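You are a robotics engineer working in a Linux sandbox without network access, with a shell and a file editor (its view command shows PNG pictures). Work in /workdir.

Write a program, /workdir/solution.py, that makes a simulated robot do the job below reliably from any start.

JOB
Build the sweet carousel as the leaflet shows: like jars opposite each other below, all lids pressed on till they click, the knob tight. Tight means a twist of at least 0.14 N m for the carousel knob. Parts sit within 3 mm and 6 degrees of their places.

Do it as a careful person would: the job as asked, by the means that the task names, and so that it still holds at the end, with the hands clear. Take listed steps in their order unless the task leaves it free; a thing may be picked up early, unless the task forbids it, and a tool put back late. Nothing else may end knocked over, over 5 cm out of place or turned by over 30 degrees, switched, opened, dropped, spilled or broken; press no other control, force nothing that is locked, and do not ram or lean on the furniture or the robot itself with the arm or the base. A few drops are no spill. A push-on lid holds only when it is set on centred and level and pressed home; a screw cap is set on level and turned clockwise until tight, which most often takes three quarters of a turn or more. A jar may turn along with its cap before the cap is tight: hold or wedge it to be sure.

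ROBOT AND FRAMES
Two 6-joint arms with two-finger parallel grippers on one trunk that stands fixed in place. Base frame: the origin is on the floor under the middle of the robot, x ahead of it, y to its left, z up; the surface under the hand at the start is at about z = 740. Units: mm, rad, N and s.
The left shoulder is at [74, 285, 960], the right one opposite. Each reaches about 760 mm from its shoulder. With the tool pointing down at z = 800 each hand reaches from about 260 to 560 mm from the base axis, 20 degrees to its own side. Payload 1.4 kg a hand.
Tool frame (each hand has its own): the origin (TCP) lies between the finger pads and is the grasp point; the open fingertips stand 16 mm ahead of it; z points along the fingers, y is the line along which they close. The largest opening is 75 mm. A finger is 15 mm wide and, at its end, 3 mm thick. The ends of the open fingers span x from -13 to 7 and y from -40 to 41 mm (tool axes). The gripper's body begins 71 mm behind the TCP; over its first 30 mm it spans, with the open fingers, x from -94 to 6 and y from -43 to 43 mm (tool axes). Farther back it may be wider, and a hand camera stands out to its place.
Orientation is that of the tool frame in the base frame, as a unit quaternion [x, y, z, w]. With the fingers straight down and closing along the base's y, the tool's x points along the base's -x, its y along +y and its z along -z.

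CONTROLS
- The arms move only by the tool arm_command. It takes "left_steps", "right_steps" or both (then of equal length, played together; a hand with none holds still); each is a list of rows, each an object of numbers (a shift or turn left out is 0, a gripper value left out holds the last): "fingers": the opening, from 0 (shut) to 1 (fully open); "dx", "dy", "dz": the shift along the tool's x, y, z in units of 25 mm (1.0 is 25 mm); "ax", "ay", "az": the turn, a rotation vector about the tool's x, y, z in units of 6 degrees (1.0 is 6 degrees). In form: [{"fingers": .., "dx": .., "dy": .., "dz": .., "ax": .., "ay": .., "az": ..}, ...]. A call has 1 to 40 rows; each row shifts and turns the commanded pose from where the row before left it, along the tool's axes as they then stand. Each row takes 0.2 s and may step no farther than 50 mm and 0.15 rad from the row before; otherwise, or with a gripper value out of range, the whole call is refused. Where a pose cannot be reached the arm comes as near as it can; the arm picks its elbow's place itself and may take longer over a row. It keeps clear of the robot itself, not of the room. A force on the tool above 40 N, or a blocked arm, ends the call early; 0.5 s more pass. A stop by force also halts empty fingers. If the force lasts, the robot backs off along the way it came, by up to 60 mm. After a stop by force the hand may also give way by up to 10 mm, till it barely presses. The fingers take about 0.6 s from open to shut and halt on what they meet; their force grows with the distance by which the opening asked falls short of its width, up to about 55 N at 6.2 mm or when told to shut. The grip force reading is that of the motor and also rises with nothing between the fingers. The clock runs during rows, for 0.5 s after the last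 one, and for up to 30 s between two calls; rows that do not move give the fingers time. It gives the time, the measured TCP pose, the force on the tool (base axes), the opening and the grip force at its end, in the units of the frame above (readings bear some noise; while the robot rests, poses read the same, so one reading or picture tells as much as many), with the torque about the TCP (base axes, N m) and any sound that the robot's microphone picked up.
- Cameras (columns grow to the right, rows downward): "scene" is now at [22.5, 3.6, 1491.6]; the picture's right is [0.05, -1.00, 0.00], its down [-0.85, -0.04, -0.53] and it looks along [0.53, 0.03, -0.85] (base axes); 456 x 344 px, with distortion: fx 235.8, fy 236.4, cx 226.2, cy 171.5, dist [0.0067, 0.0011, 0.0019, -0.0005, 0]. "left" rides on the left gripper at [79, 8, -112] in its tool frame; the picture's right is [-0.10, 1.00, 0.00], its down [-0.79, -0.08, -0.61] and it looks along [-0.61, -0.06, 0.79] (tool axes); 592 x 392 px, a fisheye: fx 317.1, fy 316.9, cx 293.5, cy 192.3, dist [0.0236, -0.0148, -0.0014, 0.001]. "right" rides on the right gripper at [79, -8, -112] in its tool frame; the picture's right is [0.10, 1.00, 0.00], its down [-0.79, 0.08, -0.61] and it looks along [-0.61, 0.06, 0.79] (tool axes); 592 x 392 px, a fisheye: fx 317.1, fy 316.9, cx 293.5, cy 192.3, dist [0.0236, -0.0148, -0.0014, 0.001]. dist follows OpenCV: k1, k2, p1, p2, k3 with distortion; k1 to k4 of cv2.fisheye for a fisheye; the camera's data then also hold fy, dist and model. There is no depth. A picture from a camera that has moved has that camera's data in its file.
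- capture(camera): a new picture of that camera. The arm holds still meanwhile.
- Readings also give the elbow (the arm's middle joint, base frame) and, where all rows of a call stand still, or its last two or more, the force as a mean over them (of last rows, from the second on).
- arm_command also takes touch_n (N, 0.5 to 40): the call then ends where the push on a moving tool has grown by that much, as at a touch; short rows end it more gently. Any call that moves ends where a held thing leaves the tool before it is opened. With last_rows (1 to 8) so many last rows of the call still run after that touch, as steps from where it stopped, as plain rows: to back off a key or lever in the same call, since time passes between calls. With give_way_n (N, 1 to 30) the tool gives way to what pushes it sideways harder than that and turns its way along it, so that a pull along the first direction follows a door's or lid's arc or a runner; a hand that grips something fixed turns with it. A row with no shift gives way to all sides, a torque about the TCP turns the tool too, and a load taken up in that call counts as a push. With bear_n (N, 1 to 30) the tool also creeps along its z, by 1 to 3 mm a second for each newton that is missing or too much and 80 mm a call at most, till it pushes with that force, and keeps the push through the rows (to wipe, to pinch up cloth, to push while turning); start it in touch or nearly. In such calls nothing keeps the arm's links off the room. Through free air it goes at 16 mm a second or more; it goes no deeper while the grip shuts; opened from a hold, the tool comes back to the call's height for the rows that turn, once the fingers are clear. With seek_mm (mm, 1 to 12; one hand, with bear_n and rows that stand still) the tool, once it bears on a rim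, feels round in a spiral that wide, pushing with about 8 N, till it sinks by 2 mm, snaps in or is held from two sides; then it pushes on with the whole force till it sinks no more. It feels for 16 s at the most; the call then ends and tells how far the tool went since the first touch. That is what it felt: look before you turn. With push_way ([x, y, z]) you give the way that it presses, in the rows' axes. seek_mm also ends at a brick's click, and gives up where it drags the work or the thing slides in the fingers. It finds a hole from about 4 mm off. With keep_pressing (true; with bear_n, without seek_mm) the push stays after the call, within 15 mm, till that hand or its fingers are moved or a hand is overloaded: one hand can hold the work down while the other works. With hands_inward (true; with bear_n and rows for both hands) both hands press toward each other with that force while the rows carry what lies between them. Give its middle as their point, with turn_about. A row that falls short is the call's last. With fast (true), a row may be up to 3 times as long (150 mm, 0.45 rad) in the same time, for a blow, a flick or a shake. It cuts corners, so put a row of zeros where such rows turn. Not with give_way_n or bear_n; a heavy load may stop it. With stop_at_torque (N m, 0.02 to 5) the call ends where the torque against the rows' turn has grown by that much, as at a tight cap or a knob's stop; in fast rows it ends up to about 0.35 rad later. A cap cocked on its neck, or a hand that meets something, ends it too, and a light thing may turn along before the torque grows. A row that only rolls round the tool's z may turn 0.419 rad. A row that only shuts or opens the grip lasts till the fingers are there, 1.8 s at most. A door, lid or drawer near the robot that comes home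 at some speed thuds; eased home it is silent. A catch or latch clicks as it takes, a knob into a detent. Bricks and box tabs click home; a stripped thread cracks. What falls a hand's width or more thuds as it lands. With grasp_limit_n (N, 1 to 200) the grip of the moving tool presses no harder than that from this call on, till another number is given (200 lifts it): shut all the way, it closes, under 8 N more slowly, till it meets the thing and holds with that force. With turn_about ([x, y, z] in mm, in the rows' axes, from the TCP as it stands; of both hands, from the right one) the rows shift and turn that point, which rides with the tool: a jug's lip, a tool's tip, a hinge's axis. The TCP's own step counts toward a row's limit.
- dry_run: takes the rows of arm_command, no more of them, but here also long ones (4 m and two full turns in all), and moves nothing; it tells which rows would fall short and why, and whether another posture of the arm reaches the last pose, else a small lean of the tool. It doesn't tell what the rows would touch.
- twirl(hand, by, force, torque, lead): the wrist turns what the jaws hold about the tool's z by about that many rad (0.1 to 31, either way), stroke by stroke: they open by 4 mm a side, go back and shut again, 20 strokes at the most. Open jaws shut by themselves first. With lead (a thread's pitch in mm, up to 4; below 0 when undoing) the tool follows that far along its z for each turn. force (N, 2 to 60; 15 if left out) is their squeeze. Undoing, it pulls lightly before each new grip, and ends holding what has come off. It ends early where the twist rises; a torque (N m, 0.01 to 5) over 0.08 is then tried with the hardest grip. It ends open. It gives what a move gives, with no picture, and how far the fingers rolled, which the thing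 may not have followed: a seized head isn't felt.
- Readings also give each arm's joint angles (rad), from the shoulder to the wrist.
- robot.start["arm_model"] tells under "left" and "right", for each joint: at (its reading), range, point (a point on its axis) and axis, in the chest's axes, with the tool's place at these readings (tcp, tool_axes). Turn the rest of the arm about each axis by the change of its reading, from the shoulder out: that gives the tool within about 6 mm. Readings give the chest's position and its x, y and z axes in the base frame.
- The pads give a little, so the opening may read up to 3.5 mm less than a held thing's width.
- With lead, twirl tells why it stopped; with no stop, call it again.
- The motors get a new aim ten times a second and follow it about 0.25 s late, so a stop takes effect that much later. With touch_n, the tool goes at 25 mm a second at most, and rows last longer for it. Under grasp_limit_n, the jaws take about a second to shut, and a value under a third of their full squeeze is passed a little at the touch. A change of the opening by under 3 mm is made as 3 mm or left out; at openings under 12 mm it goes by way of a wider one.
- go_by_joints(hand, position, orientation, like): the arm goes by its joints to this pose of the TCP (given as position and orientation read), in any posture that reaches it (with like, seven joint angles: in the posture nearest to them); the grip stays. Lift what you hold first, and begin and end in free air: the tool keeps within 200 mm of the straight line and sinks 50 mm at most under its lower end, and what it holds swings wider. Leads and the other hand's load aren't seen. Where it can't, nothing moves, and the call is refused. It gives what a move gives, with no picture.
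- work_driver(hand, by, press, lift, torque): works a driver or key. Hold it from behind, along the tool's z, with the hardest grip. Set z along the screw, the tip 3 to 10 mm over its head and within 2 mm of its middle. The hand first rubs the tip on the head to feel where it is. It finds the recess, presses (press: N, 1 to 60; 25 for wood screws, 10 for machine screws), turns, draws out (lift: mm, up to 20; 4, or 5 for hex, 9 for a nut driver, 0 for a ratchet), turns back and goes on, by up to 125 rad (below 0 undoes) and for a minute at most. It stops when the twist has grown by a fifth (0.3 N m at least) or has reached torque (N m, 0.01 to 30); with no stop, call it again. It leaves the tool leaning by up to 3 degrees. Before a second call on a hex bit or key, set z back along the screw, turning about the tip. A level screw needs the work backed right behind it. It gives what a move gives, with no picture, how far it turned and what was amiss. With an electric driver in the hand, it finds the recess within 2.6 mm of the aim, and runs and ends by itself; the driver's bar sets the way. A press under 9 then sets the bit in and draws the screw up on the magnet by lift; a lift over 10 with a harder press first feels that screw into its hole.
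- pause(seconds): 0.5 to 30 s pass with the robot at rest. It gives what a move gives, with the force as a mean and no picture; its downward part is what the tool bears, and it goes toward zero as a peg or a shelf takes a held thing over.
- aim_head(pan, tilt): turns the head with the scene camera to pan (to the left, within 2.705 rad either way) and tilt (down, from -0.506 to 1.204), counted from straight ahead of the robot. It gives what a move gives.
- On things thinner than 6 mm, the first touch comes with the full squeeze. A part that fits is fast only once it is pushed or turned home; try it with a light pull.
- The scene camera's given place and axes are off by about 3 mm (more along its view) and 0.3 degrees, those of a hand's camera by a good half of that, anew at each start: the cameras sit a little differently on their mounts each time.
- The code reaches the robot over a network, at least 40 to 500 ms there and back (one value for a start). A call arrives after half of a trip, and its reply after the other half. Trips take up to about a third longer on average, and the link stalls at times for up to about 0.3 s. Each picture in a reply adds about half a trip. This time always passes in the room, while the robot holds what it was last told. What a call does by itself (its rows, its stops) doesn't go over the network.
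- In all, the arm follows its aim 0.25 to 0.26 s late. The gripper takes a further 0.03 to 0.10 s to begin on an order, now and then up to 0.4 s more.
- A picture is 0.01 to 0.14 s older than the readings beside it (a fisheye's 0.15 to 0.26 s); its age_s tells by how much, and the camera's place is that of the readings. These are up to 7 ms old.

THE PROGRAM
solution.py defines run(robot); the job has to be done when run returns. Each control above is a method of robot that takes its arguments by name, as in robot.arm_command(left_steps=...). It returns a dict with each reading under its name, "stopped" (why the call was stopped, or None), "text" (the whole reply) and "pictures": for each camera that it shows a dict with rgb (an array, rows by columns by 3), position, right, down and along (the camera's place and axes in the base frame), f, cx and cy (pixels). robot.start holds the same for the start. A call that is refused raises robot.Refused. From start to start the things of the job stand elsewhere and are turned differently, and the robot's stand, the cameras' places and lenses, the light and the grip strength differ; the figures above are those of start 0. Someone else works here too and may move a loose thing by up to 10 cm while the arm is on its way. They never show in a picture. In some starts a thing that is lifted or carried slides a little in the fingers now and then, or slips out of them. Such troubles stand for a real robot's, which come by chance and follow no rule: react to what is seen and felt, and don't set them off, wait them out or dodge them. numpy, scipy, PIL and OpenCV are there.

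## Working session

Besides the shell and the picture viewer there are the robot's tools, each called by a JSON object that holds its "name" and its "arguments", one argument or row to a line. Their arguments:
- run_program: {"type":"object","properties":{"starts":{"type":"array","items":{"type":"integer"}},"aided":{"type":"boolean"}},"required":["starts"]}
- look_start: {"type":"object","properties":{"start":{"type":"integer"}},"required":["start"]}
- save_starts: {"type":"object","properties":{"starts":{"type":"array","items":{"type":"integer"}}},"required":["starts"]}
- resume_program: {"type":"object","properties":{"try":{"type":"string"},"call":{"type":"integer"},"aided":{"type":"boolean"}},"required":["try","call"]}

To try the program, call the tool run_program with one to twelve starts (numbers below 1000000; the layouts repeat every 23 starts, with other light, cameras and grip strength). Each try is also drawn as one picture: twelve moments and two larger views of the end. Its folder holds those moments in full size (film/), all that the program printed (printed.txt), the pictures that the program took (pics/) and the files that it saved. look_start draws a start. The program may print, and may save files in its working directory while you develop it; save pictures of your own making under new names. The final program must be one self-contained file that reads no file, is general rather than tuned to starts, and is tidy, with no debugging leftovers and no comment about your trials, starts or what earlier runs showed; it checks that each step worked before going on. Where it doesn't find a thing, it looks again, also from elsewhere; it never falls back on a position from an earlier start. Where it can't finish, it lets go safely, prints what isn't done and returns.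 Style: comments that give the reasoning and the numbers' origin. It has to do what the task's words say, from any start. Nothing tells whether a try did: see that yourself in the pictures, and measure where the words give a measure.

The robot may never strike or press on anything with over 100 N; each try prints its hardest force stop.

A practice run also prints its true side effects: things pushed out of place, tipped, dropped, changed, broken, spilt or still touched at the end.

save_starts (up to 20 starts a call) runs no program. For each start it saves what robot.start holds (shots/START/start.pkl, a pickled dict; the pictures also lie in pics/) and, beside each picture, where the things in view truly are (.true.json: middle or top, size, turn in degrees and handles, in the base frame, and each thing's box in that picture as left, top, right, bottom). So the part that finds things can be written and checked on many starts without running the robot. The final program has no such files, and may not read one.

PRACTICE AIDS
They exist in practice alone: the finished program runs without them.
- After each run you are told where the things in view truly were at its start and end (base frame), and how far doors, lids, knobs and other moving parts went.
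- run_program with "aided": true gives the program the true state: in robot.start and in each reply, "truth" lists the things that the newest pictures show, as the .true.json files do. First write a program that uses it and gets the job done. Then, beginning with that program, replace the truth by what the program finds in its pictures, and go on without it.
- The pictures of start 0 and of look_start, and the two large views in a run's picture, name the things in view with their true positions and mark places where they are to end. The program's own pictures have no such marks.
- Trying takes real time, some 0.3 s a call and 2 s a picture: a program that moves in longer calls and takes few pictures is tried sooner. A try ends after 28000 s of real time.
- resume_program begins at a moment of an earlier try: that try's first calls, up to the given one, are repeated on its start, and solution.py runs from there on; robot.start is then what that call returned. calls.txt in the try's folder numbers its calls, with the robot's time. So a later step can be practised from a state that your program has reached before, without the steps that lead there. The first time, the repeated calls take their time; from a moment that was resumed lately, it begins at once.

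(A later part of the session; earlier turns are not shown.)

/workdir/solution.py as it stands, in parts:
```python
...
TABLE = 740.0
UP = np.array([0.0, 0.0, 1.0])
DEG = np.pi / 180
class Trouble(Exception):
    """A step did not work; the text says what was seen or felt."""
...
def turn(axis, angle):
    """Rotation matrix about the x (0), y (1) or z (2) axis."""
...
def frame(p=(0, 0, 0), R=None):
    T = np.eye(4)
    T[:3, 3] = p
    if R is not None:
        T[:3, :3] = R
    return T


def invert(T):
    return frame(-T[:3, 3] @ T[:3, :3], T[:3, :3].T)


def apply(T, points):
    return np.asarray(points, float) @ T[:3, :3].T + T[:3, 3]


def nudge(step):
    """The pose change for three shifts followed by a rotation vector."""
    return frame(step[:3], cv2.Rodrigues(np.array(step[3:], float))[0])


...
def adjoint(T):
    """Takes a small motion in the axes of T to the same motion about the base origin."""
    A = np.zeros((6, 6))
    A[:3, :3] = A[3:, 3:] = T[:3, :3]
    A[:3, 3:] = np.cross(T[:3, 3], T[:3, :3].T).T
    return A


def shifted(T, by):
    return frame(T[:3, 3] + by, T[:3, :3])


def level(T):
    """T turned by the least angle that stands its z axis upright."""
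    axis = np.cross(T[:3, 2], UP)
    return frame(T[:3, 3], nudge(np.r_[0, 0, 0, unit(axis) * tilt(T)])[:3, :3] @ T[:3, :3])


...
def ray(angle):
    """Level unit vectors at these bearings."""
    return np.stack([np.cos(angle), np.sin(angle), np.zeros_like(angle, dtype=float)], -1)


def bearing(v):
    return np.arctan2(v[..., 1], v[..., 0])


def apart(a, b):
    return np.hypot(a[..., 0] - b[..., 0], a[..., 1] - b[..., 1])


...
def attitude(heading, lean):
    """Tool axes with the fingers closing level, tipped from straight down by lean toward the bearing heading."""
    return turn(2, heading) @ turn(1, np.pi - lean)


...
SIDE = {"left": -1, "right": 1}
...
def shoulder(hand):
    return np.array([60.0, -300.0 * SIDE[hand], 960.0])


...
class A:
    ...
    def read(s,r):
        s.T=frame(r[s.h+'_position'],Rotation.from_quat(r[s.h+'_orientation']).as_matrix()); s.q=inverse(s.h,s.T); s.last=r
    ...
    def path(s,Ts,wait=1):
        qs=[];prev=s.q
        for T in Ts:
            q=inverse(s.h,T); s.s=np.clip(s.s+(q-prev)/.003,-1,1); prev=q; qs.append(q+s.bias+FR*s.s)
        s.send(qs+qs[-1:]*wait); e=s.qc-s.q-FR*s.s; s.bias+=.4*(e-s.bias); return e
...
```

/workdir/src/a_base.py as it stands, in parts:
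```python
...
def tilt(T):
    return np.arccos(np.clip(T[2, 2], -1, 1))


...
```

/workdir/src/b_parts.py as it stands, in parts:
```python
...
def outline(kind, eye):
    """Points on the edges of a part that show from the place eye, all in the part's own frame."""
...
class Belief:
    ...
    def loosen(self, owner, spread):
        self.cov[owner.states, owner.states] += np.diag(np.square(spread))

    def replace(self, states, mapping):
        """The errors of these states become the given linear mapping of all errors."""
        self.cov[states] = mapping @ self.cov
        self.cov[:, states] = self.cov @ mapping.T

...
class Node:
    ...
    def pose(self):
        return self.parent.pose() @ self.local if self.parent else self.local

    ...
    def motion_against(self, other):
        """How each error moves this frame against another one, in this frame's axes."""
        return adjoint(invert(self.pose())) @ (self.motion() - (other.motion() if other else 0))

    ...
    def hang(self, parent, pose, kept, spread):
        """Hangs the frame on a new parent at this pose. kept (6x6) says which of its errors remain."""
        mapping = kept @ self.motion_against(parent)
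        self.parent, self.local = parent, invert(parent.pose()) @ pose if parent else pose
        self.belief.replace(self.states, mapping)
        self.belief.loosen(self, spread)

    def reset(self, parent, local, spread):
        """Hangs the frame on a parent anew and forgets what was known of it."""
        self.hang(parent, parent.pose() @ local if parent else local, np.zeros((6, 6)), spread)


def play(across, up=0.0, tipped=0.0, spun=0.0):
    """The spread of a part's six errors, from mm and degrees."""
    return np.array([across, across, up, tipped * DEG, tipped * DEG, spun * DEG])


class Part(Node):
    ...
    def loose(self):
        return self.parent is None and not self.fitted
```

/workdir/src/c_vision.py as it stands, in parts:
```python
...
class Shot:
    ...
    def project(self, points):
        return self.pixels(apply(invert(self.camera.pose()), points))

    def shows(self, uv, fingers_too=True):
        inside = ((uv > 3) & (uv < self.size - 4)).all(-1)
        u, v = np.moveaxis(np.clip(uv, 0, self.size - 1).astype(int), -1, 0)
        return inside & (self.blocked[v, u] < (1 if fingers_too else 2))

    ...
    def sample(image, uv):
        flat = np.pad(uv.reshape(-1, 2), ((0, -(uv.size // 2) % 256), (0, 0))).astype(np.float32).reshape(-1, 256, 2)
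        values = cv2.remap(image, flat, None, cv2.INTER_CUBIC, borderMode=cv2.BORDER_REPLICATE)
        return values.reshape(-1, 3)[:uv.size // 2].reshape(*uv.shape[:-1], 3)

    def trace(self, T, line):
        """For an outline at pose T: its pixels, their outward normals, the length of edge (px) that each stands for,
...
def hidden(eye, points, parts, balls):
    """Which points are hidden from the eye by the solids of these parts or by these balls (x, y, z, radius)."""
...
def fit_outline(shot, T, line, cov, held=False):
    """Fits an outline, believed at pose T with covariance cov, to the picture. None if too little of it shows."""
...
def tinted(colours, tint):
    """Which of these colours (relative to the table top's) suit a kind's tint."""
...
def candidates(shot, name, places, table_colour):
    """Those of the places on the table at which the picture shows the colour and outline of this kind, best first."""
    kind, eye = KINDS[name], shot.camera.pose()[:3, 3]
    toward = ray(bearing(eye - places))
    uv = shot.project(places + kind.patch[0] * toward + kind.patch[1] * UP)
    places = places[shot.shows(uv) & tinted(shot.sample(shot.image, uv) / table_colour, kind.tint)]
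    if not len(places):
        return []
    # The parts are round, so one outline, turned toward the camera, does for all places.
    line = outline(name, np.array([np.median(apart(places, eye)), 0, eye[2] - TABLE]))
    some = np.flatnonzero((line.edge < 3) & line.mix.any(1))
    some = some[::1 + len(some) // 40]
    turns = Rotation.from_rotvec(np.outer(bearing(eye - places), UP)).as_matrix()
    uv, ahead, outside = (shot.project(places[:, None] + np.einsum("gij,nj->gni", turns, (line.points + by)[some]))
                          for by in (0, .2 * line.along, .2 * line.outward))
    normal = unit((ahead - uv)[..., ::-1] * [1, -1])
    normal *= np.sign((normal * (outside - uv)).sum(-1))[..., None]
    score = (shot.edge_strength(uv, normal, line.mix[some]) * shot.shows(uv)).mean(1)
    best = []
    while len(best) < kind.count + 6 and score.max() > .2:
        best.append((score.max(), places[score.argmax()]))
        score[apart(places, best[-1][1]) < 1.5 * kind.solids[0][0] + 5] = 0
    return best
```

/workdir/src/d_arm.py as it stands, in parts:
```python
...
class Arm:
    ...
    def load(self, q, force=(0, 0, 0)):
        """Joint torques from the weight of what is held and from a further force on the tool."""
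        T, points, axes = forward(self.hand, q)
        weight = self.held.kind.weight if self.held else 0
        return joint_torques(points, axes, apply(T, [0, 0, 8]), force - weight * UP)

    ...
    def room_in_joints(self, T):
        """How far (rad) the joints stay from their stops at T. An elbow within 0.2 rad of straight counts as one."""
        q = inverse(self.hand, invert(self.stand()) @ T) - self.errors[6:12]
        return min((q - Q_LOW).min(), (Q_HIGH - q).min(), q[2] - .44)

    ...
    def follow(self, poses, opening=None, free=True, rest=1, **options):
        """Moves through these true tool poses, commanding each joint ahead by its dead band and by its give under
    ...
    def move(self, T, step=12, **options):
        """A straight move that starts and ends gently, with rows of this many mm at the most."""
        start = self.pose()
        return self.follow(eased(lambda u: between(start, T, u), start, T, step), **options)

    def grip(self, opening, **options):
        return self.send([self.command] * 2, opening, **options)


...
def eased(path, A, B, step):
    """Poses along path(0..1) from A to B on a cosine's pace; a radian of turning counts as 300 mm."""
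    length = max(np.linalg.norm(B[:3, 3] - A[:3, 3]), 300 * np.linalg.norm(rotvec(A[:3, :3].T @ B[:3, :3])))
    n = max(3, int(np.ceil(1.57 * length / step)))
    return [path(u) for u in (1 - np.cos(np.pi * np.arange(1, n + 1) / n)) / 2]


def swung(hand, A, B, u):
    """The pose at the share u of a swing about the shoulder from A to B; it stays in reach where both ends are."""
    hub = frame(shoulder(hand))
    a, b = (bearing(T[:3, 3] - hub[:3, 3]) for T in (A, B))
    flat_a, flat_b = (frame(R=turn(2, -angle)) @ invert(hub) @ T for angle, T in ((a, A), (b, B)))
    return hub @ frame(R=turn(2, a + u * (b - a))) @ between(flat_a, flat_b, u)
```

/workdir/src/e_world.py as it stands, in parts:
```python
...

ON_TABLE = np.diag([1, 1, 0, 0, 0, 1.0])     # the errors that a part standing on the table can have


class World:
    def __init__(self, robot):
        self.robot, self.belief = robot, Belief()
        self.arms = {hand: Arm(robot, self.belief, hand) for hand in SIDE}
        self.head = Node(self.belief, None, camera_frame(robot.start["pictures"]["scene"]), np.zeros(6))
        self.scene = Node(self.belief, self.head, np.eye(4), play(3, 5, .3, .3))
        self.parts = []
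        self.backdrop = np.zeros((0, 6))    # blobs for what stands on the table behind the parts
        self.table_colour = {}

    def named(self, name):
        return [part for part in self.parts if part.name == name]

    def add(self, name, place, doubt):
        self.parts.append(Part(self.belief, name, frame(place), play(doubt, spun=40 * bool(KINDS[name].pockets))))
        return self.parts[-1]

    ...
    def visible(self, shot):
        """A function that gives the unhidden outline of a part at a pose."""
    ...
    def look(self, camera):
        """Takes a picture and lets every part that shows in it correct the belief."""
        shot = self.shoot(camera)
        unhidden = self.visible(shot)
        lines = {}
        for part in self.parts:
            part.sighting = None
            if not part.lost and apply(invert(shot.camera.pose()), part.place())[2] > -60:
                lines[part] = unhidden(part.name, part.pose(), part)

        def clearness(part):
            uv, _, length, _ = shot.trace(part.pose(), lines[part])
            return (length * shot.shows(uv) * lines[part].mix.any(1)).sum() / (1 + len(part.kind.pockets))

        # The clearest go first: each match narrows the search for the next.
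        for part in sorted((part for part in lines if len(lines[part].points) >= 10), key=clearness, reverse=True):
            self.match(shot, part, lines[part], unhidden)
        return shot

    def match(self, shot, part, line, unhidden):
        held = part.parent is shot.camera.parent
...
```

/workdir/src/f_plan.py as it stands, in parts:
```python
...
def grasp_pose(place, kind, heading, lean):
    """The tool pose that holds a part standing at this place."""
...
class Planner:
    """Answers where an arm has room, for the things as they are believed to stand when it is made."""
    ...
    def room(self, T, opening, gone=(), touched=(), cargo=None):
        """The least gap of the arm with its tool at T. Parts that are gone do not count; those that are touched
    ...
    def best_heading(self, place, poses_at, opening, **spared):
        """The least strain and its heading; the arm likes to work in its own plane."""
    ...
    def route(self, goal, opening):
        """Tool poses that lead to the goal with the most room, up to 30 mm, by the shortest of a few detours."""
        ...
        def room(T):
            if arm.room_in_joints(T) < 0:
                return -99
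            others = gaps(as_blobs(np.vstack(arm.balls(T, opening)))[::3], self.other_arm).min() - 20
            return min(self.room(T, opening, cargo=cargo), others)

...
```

```bash
cd /workdir && python - <<'E'
s=open('src/e_world.py').read()
s=s.replace('''        self.table_colour = {}
''','''        eye = self.head.pose()
        # The head starts out turned to the work.
        self.middle = eye[:3, 3] + eye[:3, 2] * (TABLE - eye[2, 3]) / eye[2, 2]
''')
s=s.replace('''            self.match(shot, part, lines[part], unhidden)
        return shot
''','''            self.match(shot, part, lines[part], unhidden)
        self.search(shot)
        return shot
''')
s+='''
    def table_colour(self, shot, middle):
        """The median colour of the table top around a place; the parts cover too little of it to matter."""
        uv = shot.project(grid(middle, 180, 12))
        uv = uv[shot.shows(uv)]
        return np.median(shot.sample(shot.image, uv), 0) if len(uv) > 30 else None

    def search(self, shot):
        """Looks in this picture for parts that were never found, or that are not where they were."""
        for name in SEARCH_ORDER:
            strays = [part for part in self.named(name)
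                      if part.loose() and (part.lost or part.sighting is not None and not self.seen(part))]
            unknown = KINDS[name].count - len(self.named(name))
            if not strays and not unknown:
                continue
            # Someone else moves a thing by 100 mm at the most; a lost one may be anywhere in the arms' reach.
            anywhere = unknown or any(part.lost for part in strays)
            middle = self.middle if anywhere else np.r_[np.mean([part.place()[:2] for part in strays], 0), TABLE]
            places = grid(middle, 750 if anywhere else 125 + max(apart(part.place(), middle) for part in strays), 3)
            reach = np.min([apart(places, shoulder(hand)) for hand in SIDE], 0)
            colour = self.table_colour(shot, middle)
            if colour is None:
                continue
            for place in self.discover(shot, name, places[(reach < 720) & (reach > 120)], colour, strays):
                nearest = min(strays, key=lambda part: apart(part.place(), place), default=None)
                if nearest and (apart(nearest.place(), place) < 125 or not unknown and nearest.lost):
                    strays.remove(nearest)
                elif unknown:
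                    nearest, unknown = self.add(name), unknown - 1
                else:
                    continue
                nearest.reset(None, frame(place), play(6, spun=40 * bool(KINDS[name].pockets)))
                nearest.lost = False
                unhidden = self.visible(shot)
                self.match(shot, nearest, unhidden(name, nearest.pose(), nearest), unhidden)

    def discover(self, shot, name, places, colour, strays):
        """Places at which the picture shows a part of this kind that no known part accounts for, best first."""
        kind, eye = KINDS[name], shot.camera.pose()[:3, 3]
        known = [(part, part.pose(), 1) for part in self.parts if not part.lost and part not in strays]
        found = []
        for score, place in candidates(shot, name, places, colour):
            patch = place + kind.patch[0] * ray(bearing(eye - place)) + kind.patch[1] * UP
            if hidden(eye, eye + 2 * (patch - eye)[None], known, np.zeros((0, 4)))[0] or any(
                    T[2, 3] < TABLE + 20 and apart(T[:3, 3], place) < part.kind.solids[0][0] + kind.solids[0][0] - 6
                    for part, T, _ in known):
                continue
            # A thing that stands on the table has table around it, unlike a drawing on the leaflet.
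            uv = shot.project(place + (kind.solids[0][0] + 16) * ray(np.arange(24) * 15 * DEG))
            around = tinted(shot.sample(shot.image, uv) / colour, (0, 360, 0, .5, 1.6)).mean()
            line = outline(name, eye - place)
            line = Outline(*(column[line.edge < 3] for column in line))
            clear = ~hidden(eye, line.points + place, known, np.zeros((0, 4)))
            seen = fit_outline(shot, frame(place), Outline(*(column[clear] for column in line)), np.diag(play(3, .5) ** 2))
            if seen and seen.share > .6 and around > .4 and score > .3:
                found.append((score + seen.share + around / 2, place + seen.step[:3] * [1, 1, 0]))
        return [place for _, place in sorted(found, key=lambda entry: -entry[0])]


def grid(middle, radius, step):
    """Places on the table within a circle."""
    steps = np.arange(-radius, radius, step)
    places = np.stack(np.meshgrid(steps + middle[0], steps + middle[1], [TABLE]), -1).reshape(-1, 3)
    return places[apart(places, middle) < radius]
'''
s=s.replace('''    def add(self, name, place, doubt):
        self.parts.append(Part(self.belief, name, frame(place), play(doubt, spun=40 * bool(KINDS[name].pockets))))''','''    def add(self, name):
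        self.parts.append(Part(self.belief, name, np.eye(4), np.zeros(6)))''')
s=s.replace('''a part standing on the table can have
''','''a part standing on the table can have
# Parts that can't be mistaken come first, so that they rule out look-alikes: a lid for a washer, a label for the knob.
SEARCH_ORDER = ("large tier", "small tier", "foot", "blue lid", "white lid", "grape jar", "lemon jar", "mint jar",
                "washer", "knob", "sleeve")
''')
open('src/e_world.py','w').write(s)
E
cat > src/g_hands.py <<'E'


# ---------------------------------------------------------------- moving about, taking and letting go

class Hands:
    """The basic skills. One arm works at a time while the other waits at its own side."""

    def __init__(self, robot):
        self.robot, self.world = robot, World(robot)
        self.arms = list(self.world.arms.values())

    def planner(self, arm):
        return Planner(self.world, arm)

    def rest_pose(self, arm):
        """Folded and swung outward, where the arm hides nothing from the head."""
        side, ahead = -SIDE[arm.hand], bearing(self.world.middle)
        angle = side * (1.15 + max(side * ahead, 0))
        return frame(shoulder(arm.hand) + 240 * ray(angle) + 45 * UP, attitude(angle, 0))

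    def park(self, arm):
        if np.linalg.norm(arm.pose()[:3, 3] - self.rest_pose(arm)[:3, 3]) > 40:
            arm.follow(self.planner(arm).route(self.rest_pose(arm), arm.opening))

    def travel(self, arm, goal, opening=None):
        for other in self.arms:
            if other is not arm:
                self.park(other)
        arm.follow(self.planner(arm).route(goal, max(arm.opening, opening or 0)), opening)

    def unfold(self):
        """Before anything is known, each hand draws back above the spindle's height, and only then swings aside."""
        for arm in self.arms:
            start, rest = arm.pose(), self.rest_pose(arm)
            angle = bearing(start[:3, 3] - shoulder(arm.hand))
            back = frame(shoulder(arm.hand) + 240 * ray(angle) + 45 * UP, start[:3, :3])
            arm.follow([T for a, b in ((start, back), (back, rest))
                        for T in eased(lambda u: swung(arm.hand, a, b, u), a, b, 35)])

    def peek(self, arm, place, distance=300, slope=45 * DEG, aside=0.0):
        """Looks at a place with a hand's camera, from about this far and this steeply; False if the arm can't."""
        planner, own = self.planner(arm), bearing(place - shoulder(arm.hand))
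        options = []
        for off, more, further in itertools.product(np.arange(-60, 61, 20) * DEG, np.array([0, -12, 12, -24]) * DEG, (0, 50, 100)):
            # The middle of the free view lies 22 degrees ahead of the tool's z.
            R = attitude(own + aside + off, max(68 * DEG - slope - more, 0))
            eye = place - (distance + further) * (np.cos(slope + more) * ray(own + aside + off) - np.sin(slope + more) * UP)
            options.append((abs(off) + 2 * abs(more) + further / 150, frame(eye - R @ arm.mount[:3, 3], R)))
        for _, T in sorted(options, key=lambda option: option[0]):
            if T[2, 3] > CLUTTER_TOP + 40 and arm.room_in_joints(T) > .1 and planner.room(T, arm.opening) > 35:
                self.travel(arm, T)
                self.world.look(arm.hand)
                return True
        return False

    # -- taking

    @staticmethod
    def open_width(kind):
        return min(FULL_OPENING, 2 * kind.grip[0] + 22)

    @staticmethod
    def hover_height(kind):
        """How far above its hold the hand waits: fingertips over the part's top, and far enough for an even descent."""
        return max(25, kind.solids[-1][2] - kind.grip[1] + 8)

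    def grasp_choice(self, planner, part, place, lean):
        """The least strain of taking a part at a place with this lean, and the heading for it."""
        def poses(heading):
            T = grasp_pose(place, part.kind, heading, lean)
            return [T, shifted(T, self.hover_height(part.kind) * UP)]
        there = apart(place, part.place()) < 1
        return planner.best_heading(place, poses, self.open_width(part.kind), touched=(part, "table"),
                                    gone=() if there else (part,))

    def take(self, arm, part, lean):
        """Picks a part up from the table. False if it turns out to stand elsewhere, so that a new plan is needed."""
        kind, planner, planned = part.kind, self.planner(arm), part.place()
        strain, heading = self.grasp_choice(planner, part, planned, lean)
        if strain == np.inf:
            return False

        def above(height):
            return shifted(grasp_pose(part.place(), kind, heading, lean), height * UP)

        # The first look is from above all the clutter, since things may have been moved meanwhile.
        rise = max(CLUTTER_TOP + 15 - TABLE - kind.grip[1], self.hover_height(kind) + 20)
        views = [shifted(above(rise), -back * ray(heading)) for back in np.array([1, .6, .3, 0]) * (15 + rise * np.tan(lean))]
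        view = next((T for T in views if arm.room_in_joints(T) > .05 and planner.room(T, self.open_width(kind)) > 15), None)
        for T in ([] if view is None else [view]) + [None]:
            self.travel(arm, above(self.hover_height(kind)) if T is None else T, self.open_width(kind))
            self.world.look(arm.hand)
            if apart(part.place(), planned) > 12 or self.planner(arm).room(
                    above(0), self.open_width(kind), touched=(part, "table")) < 1:
                return False
            if not self.world.seen(part) and (T is None or part.sighting is not None):
                part.lost = True
                return False
        arm.move(above(0))
        self.close_on(arm, part)
        arm.move(shifted(arm.pose(), 45 * UP), step=15)
        return True

    def close_on(self, arm, part):
        arm.grip(0, grasp_limit_n=200 if part.kind.pockets else 35)
        # The pads give by up to 3.5 mm.
        if not -5 < arm.opening - 2 * part.kind.grip[0] < 2.5:
            felt = arm.opening
            arm.grip(self.open_width(part.kind))
            arm.move(shifted(arm.pose(), (self.hover_height(part.kind) + 20) * UP))
            self.world.belief.loosen(part, play(8))
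            raise Trouble(f"the fingers closed to {felt:.0f} mm on the {part.name}")
        # The fingers bring the part to their middle and square it to their faces.
        T, tool = part.pose(), arm.pose()
        across = tool[:3, 1] @ T[:3, :3]
        skew = np.cross(across, UP)
        held = T @ nudge(np.r_[0, 0, 0, skew * across[2]])
        held[:3, 3] -= tool[:3, 1] * (tool[:3, 1] @ (apply(held, [0, 0, part.kind.grip[1] + 4]) - tool[:3, 3]))
        kept = np.eye(6)
        kept[:3, :3] -= np.outer(across, across)
        kept[3:, 3:] -= np.outer(skew, skew)
        part.hang(arm, held, kept, play(.3, .3, .5))
        arm.held, arm.free_bias = part, arm.bias.copy()

    def may_have_slid(self, arm):
        """A held part can shift and swivel between the pads, but only within their plane."""
        part = arm.held
        modes = adjoint(invert(part.local) @ frame([0, 0, 8]))[:, [0, 2, 4]] * [2.5, 2.5, 4 * DEG]
        self.world.belief.cov[part.states, part.states] += modes @ modes.T

    def tool_for(self, arm, place, heading, local=None):
        """The tool pose, at this heading, that stands the held part upright at a place."""
        local = arm.held.local if local is None else local
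        R = level(frame(R=attitude(heading, 0)) @ local)[:3, :3] @ local[:3, :3].T
        R = turn(2, heading + np.pi / 2 - bearing(R[:, 1])) @ R
        return frame(place - R @ local[:3, 3], R)

    def let_go(self, arm, host, spread, spare=7):
        """Opens the fingers by spare mm a side; the part then hangs on the host where it was."""
        part = arm.held
        part.hang(host, part.pose(), np.eye(6), spread)
        arm.held, arm.bias = None, arm.free_bias
        arm.grip(2 * part.kind.grip[0] + 2 * spare)
E
cat > dev/tap.py <<'E'


# ======== development harness
import pickle, io, os, time, traceback, sys
np.set_printoptions(suppress=True,precision=1,linewidth=220)
NAME={'carousel foot':'foot','nylon washer':'washer','large carousel tier':'large tier','small carousel tier':'small tier','lemon drop jar':'lemon jar','grape drop jar':'grape jar','mint drop jar':'mint jar','spindle sleeve':'sleeve','large jar lid':'white lid'}
class Tap:
    def __init__(s,r): s.r=r; s.start=r.start; s.Refused=r.Refused; s.LOG=[('start',None,r.start)]; s.n=0; s.truth=r.start.get('truth'); s.t=0; s.f=open('trace.txt','w')
    def say(s,*a): print(f'[{s.n} {s.t:.0f}s]',*a,file=s.f,flush=True)
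    def __getattr__(s,name):
        def f(**k):
            r=getattr(s.r,name)(**k); s.n+=1; s.LOG.append((name,k,r)); s.t=r.get('time',s.t)
            if r.get('truth'): s.truth=r['truth']
            for l in r['text'].split('\n'):
                if name!='capture' and l and not l.startswith(('left','right','chest','head','time','stops so far')): s.say('  TEXT',l[:400])
            return r
        return f
class Pk(pickle.Pickler):
    def persistent_id(s,o):
        if isinstance(o,Tap): return 'tap'
        if isinstance(o,type) and globals().get(o.__name__) is o and o.__module__==Tap.__module__: return o.__name__
        if isinstance(o,Kind): return 'kind:'+[n for n in KINDS if KINDS[n] is o][0]
class Upk(pickle.Unpickler):
    def persistent_load(s,i): return TAP if i=='tap' else KINDS[i[5:]] if i.startswith('kind:') else globals()[i]
def checkpoint(b,tag):
    with open(f'ck_{tag}.pkl','wb') as f: Pk(f).dump((TAP.n,b))
    TAP.say('CHECKPOINT',tag)
def restore(path):
    n,b=Upk(open(path,'rb')).load(); TAP.n=n; return b
_look=World.look
def look(s,camera):
    before={p:p.place() for p in s.parts}
    shot=_look(s,camera); im=cv2.resize(shot.image[...,::-1].astype(np.uint8),None,fx=1.5,fy=1.5,interpolation=cv2.INTER_CUBIC); un=s.visible(shot)
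    for p in s.parts:
        if p.sighting is None: continue
        uv=shot.trace(p.pose(),un(p.name,p.pose(),p))[0]
        for u in uv[shot.shows(uv,p.parent is not shot.camera.parent)]: cv2.circle(im,tuple(np.round(((u+.5)*1.5-.5)*16).astype(int).tolist()),10,(255,255,0) if p.sighting.share else (0,0,255),-1,cv2.LINE_AA,4)
    cv2.imwrite(f'o{TAP.n:03d}.jpg',im if camera=='scene' else im[::-1,::-1])
    TAP.say('look',camera,' '.join('%s:%.1f/%d'%(p.name[0]+p.name.split()[-1][0],p.sighting.share,p.sighting.surprise)+('*' if p not in before or np.linalg.norm(p.place()-before[p])>5 else '') for p in s.parts if p.sighting and (p.sighting.share<.7 or p.sighting.surprise>6 or not p.loose() or p not in before or np.linalg.norm(p.place()-before[p])>5)),'n',sum(s.seen(p) for p in s.parts))
    return shot
World.look=look
def true(name,near=None):
    c=[t for t in TAP.truth or [] if NAME.get(t['name'],t['name'])==name]
    if near is not None and c: c=[min(c,key=lambda t:np.linalg.norm(np.array(t['centre'])-near))]
    return [(t['centre'],t['foot_top_z'],t['tilt'],t['yaw']) for t in c]
def run(robot):
    global TAP
    TAP=Tap(robot)
    try: main(TAP)
    except Exception: traceback.print_exc(file=sys.stdout); traceback.print_exc(file=TAP.f)
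    finally: pickle.dump(TAP.LOG,open('log.pkl','wb')); TAP.f.close()
E
cat > build.sh <<'E'
#!/bin/bash
# build.sh [tail]: joins the modules; with a tail, the development harness is added
cd /workdir; cat src/*.py > solution.py
if [ -n "$1" ]; then cat dev/tap.py dev/$1.py >> solution.py; fi
python -m py_compile solution.py && wc -l solution.py
E
chmod +x build.sh
cat > dev/t1.py <<'E'
def main(robot):
    H=Hands(robot); w=H.world; H.unfold(); w.look('scene'); print(len(w.parts),os.path.exists('/workdir/runs/005_start0/log.pkl'))
    foot=w.named('foot')[0]
    for arm in H.arms:
        own=np.mean([p.place() for p in w.parts if apart(p.place(),shoulder(arm.hand))<520],0)
        H.peek(arm,own,330,60*DEG,.3); H.peek(arm,own,280,40*DEG,-.3); H.peek(arm,foot.place()+60*UP,330,35*DEG)
        TAP.say(arm.hand,arm.errors[:3],arm.errors[3:22]*1e3)
    E=np.array([min((p.place()[:2]-t['centre'][:2] for p in w.named(NAME[t['name']])),key=np.linalg.norm,default=(99,99)) for t in robot.start['truth']])
    print(len(w.parts),np.median(E,0),np.abs(E-np.median(E,0)).max(1))
    checkpoint(H,'survey')
E
./build.sh t1
```

```text
1229 solution.py
```

{"name": "run_program", "arguments": {
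  "starts": [0,11,15,2],
  "aided": true
}}

```text
start 0: the program ran to its end; ended at 53 s after 16 calls; force stops 0; side effects: none; picture: runs/009_start0/film.png
truly, at the start (base frame, mm): carousel foot middle [530.0, -7.0, 850.0], turned -87.0 degrees; nylon washer middle [340.0, 21.0, 744.0], turned 62.0 degrees; large carousel tier middle [510.0, 402.0, 755.0], turned -21.0 degrees; lemon drop jar middle [576.0, 141.0, 774.0], turned -69.0 degrees; grape drop jar middle [609.0, -131.0, 774.0], turned -95.0 degrees; lemon drop jar middle [499.0, -400.0, 774.0], turned -90.0 degrees; grape drop jar middle [559.0, -501.0, 774.0], turned 8.0 degrees; small carousel tier middle [363.0, 173.0, 770.0], turned -90.0 degrees; mint drop jar middle [589.0, -389.0, 768.0], turned -18.0 degrees; mint drop jar middle [530.0, -186.0, 768.0], turned 95.0 degrees; mint drop jar middle [350.0, -338.0, 768.0], turned 18.0 degrees; spindle sleeve middle [310.0, -91.0, 777.0], turned 125.0 degrees; large jar lid middle [397.0, -143.0, 747.0], turned -179.0 degrees; large jar lid middle [512.0, -280.0, 747.0], turned -71.0 degrees; large jar lid middle [425.0, -243.0, 747.0], turned 22.0 degrees; large jar lid middle [354.0, -422.0, 747.0], turned 66.0 degrees
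truly, at the end (base frame, mm): carousel foot middle [530.0, -7.0, 850.0], turned -87.0 degrees; nylon washer middle [340.0, 21.0, 744.0], turned 62.0 degrees; large carousel tier middle [510.0, 402.0, 755.0], turned -21.0 degrees; lemon drop jar middle [576.0, 141.0, 774.0], turned -69.0 degrees; grape drop jar middle [609.0, -131.0, 774.0], turned -95.0 degrees; lemon drop jar middle [499.0, -400.0, 774.0], turned -90.0 degrees; grape drop jar middle [559.0, -501.0, 774.0], turned 8.0 degrees; small carousel tier middle [363.0, 173.0, 770.0], turned -90.0 degrees; mint drop jar middle [589.0, -389.0, 768.0], turned -18.0 degrees; mint drop jar middle [530.0, -186.0, 768.0], turned 95.0 degrees; mint drop jar middle [350.0, -338.0, 768.0], turned 18.0 degrees; spindle sleeve middle [310.0, -91.0, 777.0], turned 125.0 degrees; large jar lid middle [397.0, -143.0, 747.0], turned -179.0 degrees; large jar lid middle [512.0, -280.0, 747.0], turned -71.0 degrees; large jar lid middle [425.0, -243.0, 747.0], turned 22.0 degrees; large jar lid middle [354.0, -422.0, 747.0], turned 66.0 degrees
20 True
20 [-0.3  2.5] [0.9 0.4 1.  0.5 0.7 0.3 0.6 0.6 0.1 0.6 0.3 0.9 0.3 0.3 0.  0.9]

start 11: the program ran to its end; ended at 47 s after 13 calls; force stops 0; side effects: none; picture: runs/009_start11/film.png
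truly, at the start (base frame, mm): carousel foot middle [403.0, 474.0, 850.0], turned -45.0 degrees; nylon washer middle [353.0, 241.0, 744.0], turned -66.0 degrees; large carousel tier middle [101.0, 752.0, 755.0], turned 21.0 degrees; lemon drop jar middle [598.0, 422.0, 774.0], turned -129.0 degrees; grape drop jar middle [498.0, 304.0, 774.0], turned -113.0 degrees; lemon drop jar middle [655.0, 314.0, 774.0], turned -39.0 degrees; grape drop jar middle [661.0, 114.0, 774.0], turned -109.0 degrees; small carousel tier middle [190.0, 510.0, 770.0], turned -41.0 degrees; mint drop jar middle [506.0, 561.0, 768.0], turned -130.0 degrees; mint drop jar middle [741.0, 266.0, 768.0], turned -125.0 degrees; mint drop jar middle [573.0, 345.0, 768.0], turned -54.0 degrees; spindle sleeve middle [521.0, 437.0, 777.0], turned 39.0 degrees; large jar lid middle [403.0, 206.0, 747.0], turned -131.0 degrees; large jar lid middle [293.0, 398.0, 747.0], turned -146.0 degrees; large jar lid middle [587.0, 230.0, 747.0], turned 21.0 degrees; large jar lid middle [449.0, 119.0, 747.0], turned -14.0 degrees
truly, at the end (base frame, mm): carousel foot middle [403.0, 474.0, 850.0], turned -45.0 degrees; nylon washer middle [353.0, 241.0, 744.0], turned -66.0 degrees; large carousel tier middle [101.0, 752.0, 755.0], turned 21.0 degrees; lemon drop jar middle [598.0, 422.0, 774.0], turned -129.0 degrees; grape drop jar middle [498.0, 304.0, 774.0], turned -113.0 degrees; lemon drop jar middle [655.0, 314.0, 774.0], turned -39.0 degrees; grape drop jar middle [661.0, 114.0, 774.0], turned -109.0 degrees; small carousel tier middle [190.0, 510.0, 770.0], turned -41.0 degrees; mint drop jar middle [506.0, 561.0, 768.0], turned -130.0 degrees; mint drop jar middle [741.0, 266.0, 768.0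], turned -125.0 degrees; mint drop jar middle [573.0, 345.0, 768.0], turned -54.0 degrees; spindle sleeve middle [521.0, 437.0, 777.0], turned 39.0 degrees; large jar lid middle [403.0, 206.0, 747.0], turned -131.0 degrees; large jar lid middle [293.0, 398.0, 747.0], turned -146.0 degrees; large jar lid middle [587.0, 230.0, 747.0], turned 21.0 degrees; large jar lid middle [449.0, 119.0, 747.0], turned -14.0 degrees
19 True
  return _methods._mean(a, axis=axis, dtype=dtype,
  ret = ret.dtype.type(ret / rcount)
20 [-0.4  0.5] [1.4 1.1 5.9 0.1 0.2 0.6 1.1 2.2 0.7 1.8 0.2 1.  1.  1.1 0.8 0.7]

start 15: the program ran to its end; ended at 42 s after 14 calls; force stops 0; side effects: none; picture: runs/009_start15/film.png
truly, at the start (base frame, mm): carousel foot middle [601.0, 144.0, 850.0], turned -94.0 degrees; nylon washer middle [365.0, -63.0, 744.0], turned 138.0 degrees; large carousel tier middle [487.0, 540.0, 755.0], turned -72.0 degrees; lemon drop jar middle [590.0, 273.0, 774.0], turned 5.0 degrees; grape drop jar middle [557.0, -46.0, 774.0], turned 11.0 degrees; lemon drop jar middle [650.0, -94.0, 774.0], turned -15.0 degrees; grape drop jar middle [618.0, -172.0, 774.0], turned -90.0 degrees; small carousel tier middle [416.0, 307.0, 770.0], turned -92.0 degrees; mint drop jar middle [411.0, 39.0, 768.0], turned 131.0 degrees; mint drop jar middle [407.0, -138.0, 768.0], turned 161.0 degrees; mint drop jar middle [578.0, -312.0, 768.0], turned -99.0 degrees; spindle sleeve middle [547.0, 361.0, 777.0], turned 9.0 degrees; large jar lid middle [471.0, 139.0, 747.0], turned 0.0 degrees; large jar lid middle [330.0, 147.0, 747.0], turned -165.0 degrees; large jar lid middle [473.0, -65.0, 747.0], turned 13.0 degrees; large jar lid middle [638.0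, 17.0, 747.0], turned -137.0 degrees
truly, at the end (base frame, mm): carousel foot middle [601.0, 144.0, 850.0], turned -94.0 degrees; nylon washer middle [365.0, -63.0, 744.0], turned 138.0 degrees; large carousel tier middle [487.0, 540.0, 755.0], turned -72.0 degrees; lemon drop jar middle [590.0, 273.0, 774.0], turned 5.0 degrees; grape drop jar middle [557.0, -46.0, 774.0], turned 11.0 degrees; lemon drop jar middle [650.0, -94.0, 774.0], turned -15.0 degrees; grape drop jar middle [618.0, -172.0, 774.0], turned -90.0 degrees; small carousel tier middle [416.0, 307.0, 770.0], turned -92.0 degrees; mint drop jar middle [411.0, 39.0, 768.0], turned 131.0 degrees; mint drop jar middle [407.0, -138.0, 768.0], turned 161.0 degrees; mint drop jar middle [578.0, -312.0, 768.0], turned -99.0 degrees; spindle sleeve middle [547.0, 361.0, 777.0], turned 9.0 degrees; large jar lid middle [471.0, 139.0, 747.0], turned 0.0 degrees; large jar lid middle [330.0, 147.0, 747.0], turned -165.0 degrees; large jar lid middle [473.0, -65.0, 747.0], turned 13.0 degrees; large jar lid middle [638.0, 17.0, 747.0], turned -137.0 degrees
17 True
Traceback (most recent call last):
  File "solution.py", line 1217, in run
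    try: main(TAP)
         ~~~~^^^^^
  File "solution.py", line 1225, in main
    H.peek(arm,own,330,60*DEG,.3); H.peek(arm,own,280,40*DEG,-.3); H.peek(arm,foot.place()+60*UP,330,35*DEG)
                                   ~~~~~~^^^^^^^^^^^^^^^^^^^^^^^^
  File "solution.py", line 1077, in peek
    self.world.look(arm.hand)
    ~~~~~~~~~~~~~~~^^^^^^^^^^
  File "solution.py", line 1201, in look
    shot=_look(s,camera); im=cv2.resize(shot.image[...,::-1].astype(np.uint8),None,fx=1.5,fy=1.5,interpolation=cv2.INTER_CUBIC); un=s.visible(shot)
  File "solution.py", line 818, in look
    self.search(shot)
    ~~~~~~~~~~~^^^^^^
  File "solution.py", line 873, in search
    for place in self.discover(shot, name, places[(reach < 720) & (reach > 120)], colour, strays):
                 ~~~~~~~~~~~~~^^^^^^^^^^^^^^^^^^^^^^^^^^^^^^^^^^^^^^^^^^^^^^^^^^^^^^^^^^^^^^^^^^^
  File "solution.py", line 891, in discover
    for score, place in candidates(shot, name, places, colour):
                        ~~~~~~~~~~^^^^^^^^^^^^^^^^^^^^^^^^^^^^
  File "solution.py", line 533, in candidates
    score = (shot.edge_strength(uv, normal, line.mix[some]) * shot.shows(uv)).mean(1)
             ~~~~~~~~~~~~~~~~~~^^^^^^^^^^^^^^^^^^^^^^^^^^^^
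  File "solution.py", line 401, in edge_strength
    across = -sum(self.sample(self.slopes[i], uv) * normal[..., i:i + 1] for i in (0, 1))
              ~~~^^^^^^^^^^^^^^^^^^^^^^^^^^^^^^^^^^^^^^^^^^^^^^^^^^^^^^^^^^^^^^^^^^^^^^^^
  File "solution.py", line 401, in <genexpr>
    across = -sum(self.sample(self.slopes[i], uv) * normal[..., i:i + 1] for i in (0, 1))
                  ~~~~~~~~~~~^^^^^^^^^^^^^^^^^^^^
  File "solution.py", line 383, in sample
    values = cv2.remap(image, flat, None, cv2.INTER_CUBIC, borderMode=cv2.BORDER_REPLICATE)
cv2.error: OpenCV(4.12.0) /io/opencv/modules/imgproc/src/imgwarp.cpp:1703: error: (-215:Assertion failed) !_map1.empty() in function 'remap'

start 2: the program ran to its end; ended at 52 s after 16 calls; force stops 0; side effects: none; picture: runs/009_start2/film.png
truly, at the start (base frame, mm): carousel foot middle [398.0, 98.0, 850.0], turned -91.0 degrees; nylon washer middle [515.0, 207.0, 744.0], turned 112.0 degrees; large carousel tier middle [390.0, 435.0, 755.0], turned -87.0 degrees; lemon drop jar middle [507.0, -40.0, 774.0], turned -126.0 degrees; grape drop jar middle [448.0, -137.0, 774.0], turned -86.0 degrees; lemon drop jar middle [333.0, -33.0, 774.0], turned 157.0 degrees; grape drop jar middle [469.0, -364.0, 774.0], turned -11.0 degrees; small carousel tier middle [275.0, 268.0, 770.0], turned -90.0 degrees; mint drop jar middle [300.0, -362.0, 768.0], turned 17.0 degrees; mint drop jar middle [353.0, -131.0, 768.0], turned -177.0 degrees; mint drop jar middle [424.0, -250.0, 768.0], turned 121.0 degrees; spindle sleeve middle [426.0, 240.0, 777.0], turned -176.0 degrees; large jar lid middle [271.0, 92.0, 747.0], turned -35.0 degrees; large jar lid middle [251.0, -234.0, 747.0], turned -151.0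 degrees; large jar lid middle [506.0, -275.0, 747.0], turned 57.0 degrees; large jar lid middle [332.0, -236.0, 747.0], turned -129.0 degrees
truly, at the end (base frame, mm): carousel foot middle [398.0, 98.0, 850.0], turned -91.0 degrees; nylon washer middle [515.0, 207.0, 744.0], turned 112.0 degrees; large carousel tier middle [390.0, 435.0, 755.0], turned -87.0 degrees; lemon drop jar middle [507.0, -40.0, 774.0], turned -126.0 degrees; grape drop jar middle [448.0, -137.0, 774.0], turned -86.0 degrees; lemon drop jar middle [333.0, -33.0, 774.0], turned 157.0 degrees; grape drop jar middle [469.0, -364.0, 774.0], turned -11.0 degrees; small carousel tier middle [275.0, 268.0, 770.0], turned -90.0 degrees; mint drop jar middle [300.0, -362.0, 768.0], turned 17.0 degrees; mint drop jar middle [353.0, -131.0, 768.0], turned -177.0 degrees; mint drop jar middle [424.0, -250.0, 768.0], turned 121.0 degrees; spindle sleeve middle [426.0, 240.0, 777.0], turned -176.0 degrees; large jar lid middle [271.0, 92.0, 747.0], turned -35.0 degrees; large jar lid middle [251.0, -234.0, 747.0], turned -151.0 degrees; large jar lid middle [506.0, -275.0, 747.0], turned 57.0 degrees; large jar lid middle [332.0, -236.0, 747.0], turned -129.0 degrees
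18 True
20 [ 2.9 -1.6] [0.  0.2 0.7 0.3 0.8 0.4 1.4 0.5 0.3 0.  1.1 0.8 0.6 0.1 0.8 0.5]
```

```bash
cd /workdir; tail -n 30 runs/009_*/trace.txt | cut -c1-260
```

```text
==> runs/009_start0/trace.txt <==
[3 11s] look scene lt:0.9/0* st:1.0/0* ff:1.0/0* bl:1.0/0* bl:1.0/0* bl:1.0/0* wl:0.8/0* wl:0.8/0* wl:0.7/0* wl:0.8/0* gj:0.9/0* gj:0.9/0* lj:1.0/0* lj:0.9/0* mj:0.9/0* mj:0.8/0* mj:0.8/0* ww:1.0/0* kk:1.0/0* ss:1.0/0* n 20
[5 22s] look left st:1.0/12 n 14
[7 26s] look left kk:0.7/0 n 14
[9 29s] look left  n 16
[9 29s] left [13.   0.7  0.3] [  2.9 -18.8  -0.    5.8  10.7   3.7  44.8  28.1  26.9   0.3   1.8   3.9   3.8  -1.2  -1.2  -0.9  -0.9  -1.1   0.3]
[12 44s] look right kk:0.7/0 n 16
[14 48s] look right ff:0.7/0 wl:1.0/6 n 19
[16 52s] look right  n 7
[16 52s] right [12.9  2.5 -1.1] [ -3.   -8.2   0.6  -6.8  -7.3   9.3  35.5 -12.2  35.3   0.9   1.9   1.3   3.5  -1.   -1.   -0.8  -1.3  -0.8  -0.7]
[16 52s] CHECKPOINT survey

==> runs/009_start11/trace.txt <==
[3 13s] look scene st:0.7/0* ff:1.0/0* bl:1.0/0* bl:1.0/0* bl:0.9/0* wl:0.7/0* wl:0.8/0* wl:0.8/0* wl:0.7/0* gj:0.8/0* gj:0.9/0* lj:0.9/0* lj:1.0/0* mj:0.8/0* mj:0.8/0* mj:0.8/0* ww:1.0/0* kk:1.0/0* ss:0.9/0* n 19
[5 22s] look left  n 15
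[7 26s] look left wl:0.7/0 n 14
[9 30s] look left  n 15
[9 30s] left [-0.1 -0.9 -0.8] [  0.3 -17.6  -0.5   5.4   3.2  -4.8  -8.4  21.3   4.7   1.4   1.3   6.8   5.2  -1.8  -1.2  -0.7  -1.   -1.8  -0.5]
[13 46s] look right st:0.9/6 ss:0.7/0 lt:0.7/0* n 9
[13 46s] right [ 1.6 -0.7 -1.6] [ -5.4 -15.   -0.6   5.4  -2.8  -6.2 -13.8  -2.6 -36.5   0.7   1.7   5.5   4.   -1.   -1.   -1.   -1.   -1.   -1.1]
[13 46s] CHECKPOINT survey

==> runs/009_start15/trace.txt <==
  File "solution.py", line 1225, in main
    H.peek(arm,own,330,60*DEG,.3); H.peek(arm,own,280,40*DEG,-.3); H.peek(arm,foot.place()+60*UP,330,35*DEG)
                                   ~~~~~~^^^^^^^^^^^^^^^^^^^^^^^^
  File "solution.py", line 1077, in peek
    self.world.look(arm.hand)
    ~~~~~~~~~~~~~~~^^^^^^^^^^
  File "solution.py", line 1201, in look
    shot=_look(s,camera); im=cv2.resize(shot.image[...,::-1].astype(np.uint8),None,fx=1.5,fy=1.5,interpolation=cv2.INTER_CUBIC); un=s.visible(shot)
  File "solution.py", line 818, in look
    self.search(shot)
    ~~~~~~~~~~~^^^^^^
  File "solution.py", line 873, in search
    for place in self.discover(shot, name, places[(reach < 720) & (reach > 120)], colour, strays):
                 ~~~~~~~~~~~~~^^^^^^^^^^^^^^^^^^^^^^^^^^^^^^^^^^^^^^^^^^^^^^^^^^^^^^^^^^^^^^^^^^^
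  File "solution.py", line 891, in discover
    for score, place in candidates(shot, name, places, colour):
                        ~~~~~~~~~~^^^^^^^^^^^^^^^^^^^^^^^^^^^^
  File "solution.py", line 533, in candidates
    score = (shot.edge_strength(uv, normal, line.mix[some]) * shot.shows(uv)).mean(1)
             ~~~~~~~~~~~~~~~~~~^^^^^^^^^^^^^^^^^^^^^^^^^^^^
  File "solution.py", line 401, in edge_strength
    across = -sum(self.sample(self.slopes[i], uv) * normal[..., i:i + 1] for i in (0, 1))
              ~~~^^^^^^^^^^^^^^^^^^^^^^^^^^^^^^^^^^^^^^^^^^^^^^^^^^^^^^^^^^^^^^^^^^^^^^^^
  File "solution.py", line 401, in <genexpr>
    across = -sum(self.sample(self.slopes[i], uv) * normal[..., i:i + 1] for i in (0, 1))
                  ~~~~~~~~~~~^^^^^^^^^^^^^^^^^^^^
  File "solution.py", line 383, in sample
    values = cv2.remap(image, flat, None, cv2.INTER_CUBIC, borderMode=cv2.BORDER_REPLICATE)
cv2.error: OpenCV(4.12.0) /io/opencv/modules/imgproc/src/imgwarp.cpp:1703: error: (-215:Assertion failed) !_map1.empty() in function 'remap'


==> runs/009_start2/trace.txt <==
[3 10s] look scene lt:0.8/0* st:0.9/0* ff:1.0/0* bl:1.0/0* bl:1.0/0* bl:1.0/0* wl:0.8/0* wl:0.7/0* wl:0.7/0* wl:0.7/0* gj:0.9/0* gj:0.9/0* lj:0.9/0* lj:0.9/0* mj:0.8/0* mj:0.9/0* ww:1.0/0* ss:1.0/0* n 18
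[5 21s] look left lt:1.0/9 mj:0.9/0* n 16
[7 25s] look left wl:0.6/2 ss:0.6/3 kk:0.8/0* n 14
[9 28s] look left ww:1.0/6 n 18
[9 28s] left [-6.1  1.  -1.6] [ 15.8   6.4  -0.1  19.1 -28.3  -1.1 -33.2  12.6 -61.8  -0.1   0.8   2.4   3.2  -1.9  -1.   -0.3  -1.    0.2  -1.6]
[12 43s] look right  n 14
[14 47s] look right st:0.7/2 bl:0.6/0 bl:0.6/0 wl:0.5/0 kk:0.0/0 n 19
[16 51s] look right  n 8
[16 51s] right [-5.9 -0.1 -1.8] [  3.  -10.3   0.4   1.3  -8.8  -9.5 -31.3  20.    5.6   1.1   2.    2.7   3.1  -1.   -1.   -1.2  -1.5  -0.6  -0.8]
[16 51s] CHECKPOINT survey
```

```bash
cd /workdir && python - <<'E'
s=open('src/c_vision.py').read()
s=s.replace('''    some = some[::1 + len(some) // 40]
''','''    some = some[::1 + len(some) // 40]
    if len(some) < 6:
        return []
''')
open('src/c_vision.py','w').write(s)
E
cat > dev/xp.py <<'E'
def rep(arm,tag,target=None):
    p=arm.held
    TAP.say(tag,arm.hand,'part',(p.place()-(0 if target is None else target)) if p else arm.pose()[:3,3],'tilt %.1f'%(tilt(p.pose())/DEG if p else 0),'F',arm.force,'e',(arm.command-arm.q-arm.dead_band*arm.sense)*1e3,'bias',arm.bias*1e3,'w',arm.opening)
def sd(p,host):
    M=p.motion_against(host); return np.sqrt(np.diag(M@p.belief.cov@M.T))*[1,1,1,57,57,57]
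def grab(H,arm,part,lean):
    for i in range(4):
        if H.take(arm,part,lean): break
        TAP.say('again',part.place(),part.lost)
    rep(arm,'taken')
def hover(H,arm,part,lean,host,off,depths,touched=(),scene=False,h=8):
    w=H.world; tg=lambda: apply(host.pose(),off)
    pl=H.planner(arm); c,hd=pl.best_heading(tg(),lambda a:[grasp_pose(tg()+d*UP,part.kind,a,lean) for d in depths],2*part.kind.grip[0]+14,touched=touched)
    TAP.say('place cost',c,(hd-bearing(tg()-shoulder(arm.hand)))/DEG)
    H.travel(arm,H.tool_for(arm,tg()+(h+27)*UP,hd)); rep(arm,'above',tg())
    H.may_have_slid(arm); w.look(arm.hand); rep(arm,'looked',tg())
    arm.move(H.tool_for(arm,tg()+h*UP,hd)); w.look(arm.hand)
    if scene: w.look('scene')
    rep(arm,'hover',tg()); TAP.say('sd',sd(part,host),true(part.name,part.place()),part.place(),host.place())
    return tg,hd
def thread(H,arm,part,lean,seat,deep):
    w=H.world; foot=w.named('foot')[0]
    grab(H,arm,part,lean)
    tg,hd=hover(H,arm,part,lean,foot,[0,0,221],(35,-30),scene=True)
    arm.move(H.tool_for(arm,tg()+25*UP,hd)); arm.move(H.tool_for(arm,tg()-7*UP,hd),free=False); rep(arm,'in7',tg()); w.look(arm.hand); rep(arm,'in7',tg())
    arm.move(H.tool_for(arm,tg()-20*UP,hd),free=False); rep(arm,'in20',tg())
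    arm.move(H.tool_for(arm,tg()-40*UP,hd),free=False); rep(arm,'in40',tg())
    arm.move(H.tool_for(arm,tg()-deep*UP,hd),free=False); rep(arm,'deep',tg()); w.look(arm.hand); TAP.say(true(part.name),true('foot'))
    w.belief.loosen(foot,play(2)); spin=bearing((invert(foot.pose())@part.pose())[:3,0])
    H.let_go(arm,foot,play(1)); part.reset(foot,frame([0,0,seat],turn(2,spin)),play(.3,3,1,20*bool(part.kind.pockets))); part.fitted=True
    rep(arm,'released'); T=arm.pose(); arm.move(shifted(T,-70*ray(hd)+25*UP),step=25)
    H.peek(arm,foot.place()+seat*UP,230,35*DEG); TAP.say('seat',part.local[:3,3],sd(part,foot),true(part.name),true('foot'))
E
cat > dev/t2.py <<'E'
def main(robot):
    H=restore('/workdir/runs/009_start0/ck_survey.pkl'); w=H.world; L,R=H.arms
    thread(H,L,w.named('washer')[0],45*DEG,30,90); checkpoint(H,'washer')
    thread(H,L,w.named('large tier')[0],45*DEG,38,115); checkpoint(H,'tier')
E
sed -i 's#cat dev/tap.py dev/$1.py#cat dev/tap.py dev/xp.py dev/$1.py#' build.sh; ./build.sh t2; cat runs/009_start0/calls.txt | tail -3
```

```text
1257 solution.py
14 48.1 s capture
15 51.7 s arm_command
16 52.2 s capture
```

{"name": "resume_program", "arguments": {
  "try": "009_start0",
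  "call": 16,
  "aided": true
}}

```text
start 0: the program ran to its end; ended at 151 s after 47 calls; force stops 0; side effects: none; picture: runs/010_start0/film.png
truly, at the start (base frame, mm): carousel foot middle [530.0, -7.0, 850.0], turned -87.0 degrees; nylon washer middle [340.0, 21.0, 744.0], turned 62.0 degrees; large carousel tier middle [510.0, 402.0, 755.0], turned -21.0 degrees; lemon drop jar middle [576.0, 141.0, 774.0], turned -69.0 degrees; grape drop jar middle [609.0, -131.0, 774.0], turned -95.0 degrees; lemon drop jar middle [499.0, -400.0, 774.0], turned -90.0 degrees; grape drop jar middle [559.0, -501.0, 774.0], turned 8.0 degrees; small carousel tier middle [363.0, 173.0, 770.0], turned -90.0 degrees; mint drop jar middle [589.0, -389.0, 768.0], turned -18.0 degrees; mint drop jar middle [530.0, -186.0, 768.0], turned 95.0 degrees; mint drop jar middle [350.0, -338.0, 768.0], turned 18.0 degrees; spindle sleeve middle [310.0, -91.0, 777.0], turned 125.0 degrees; large jar lid middle [397.0, -143.0, 747.0], turned -179.0 degrees; large jar lid middle [512.0, -280.0, 747.0], turned -71.0 degrees; large jar lid middle [425.0, -243.0, 747.0], turned 22.0 degrees; large jar lid middle [354.0, -422.0, 747.0], turned 66.0 degrees
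truly, at the end (base frame, mm): carousel foot middle [530.0, -7.0, 850.0], turned -87.0 degrees; large carousel tier middle [530.0, -7.0, 798.0], turned -67.0 degrees; lemon drop jar middle [576.0, 141.0, 774.0], turned -69.0 degrees; grape drop jar middle [609.0, -131.0, 774.0], turned -95.0 degrees; lemon drop jar middle [499.0, -400.0, 774.0], turned -90.0 degrees; grape drop jar middle [559.0, -501.0, 774.0], turned 8.0 degrees; small carousel tier middle [363.0, 173.0, 770.0], turned -90.0 degrees; mint drop jar middle [589.0, -389.0, 768.0], turned -18.0 degrees; mint drop jar middle [530.0, -186.0, 768.0], turned 95.0 degrees; mint drop jar middle [350.0, -338.0, 768.0], turned 18.0 degrees; spindle sleeve middle [310.0, -91.0, 777.0], turned 125.0 degrees; large jar lid middle [397.0, -143.0, 747.0], turned -179.0 degrees; large jar lid middle [512.0, -280.0, 747.0], turned -71.0 degrees; large jar lid middle [425.0, -243.0, 747.0], turned 22.0 degrees; large jar lid middle [354.0, -422.0, 747.0], turned 66.0 degrees; small jar lid middle [319.0, -162.0, 747.0], turned -179.0 degrees
```

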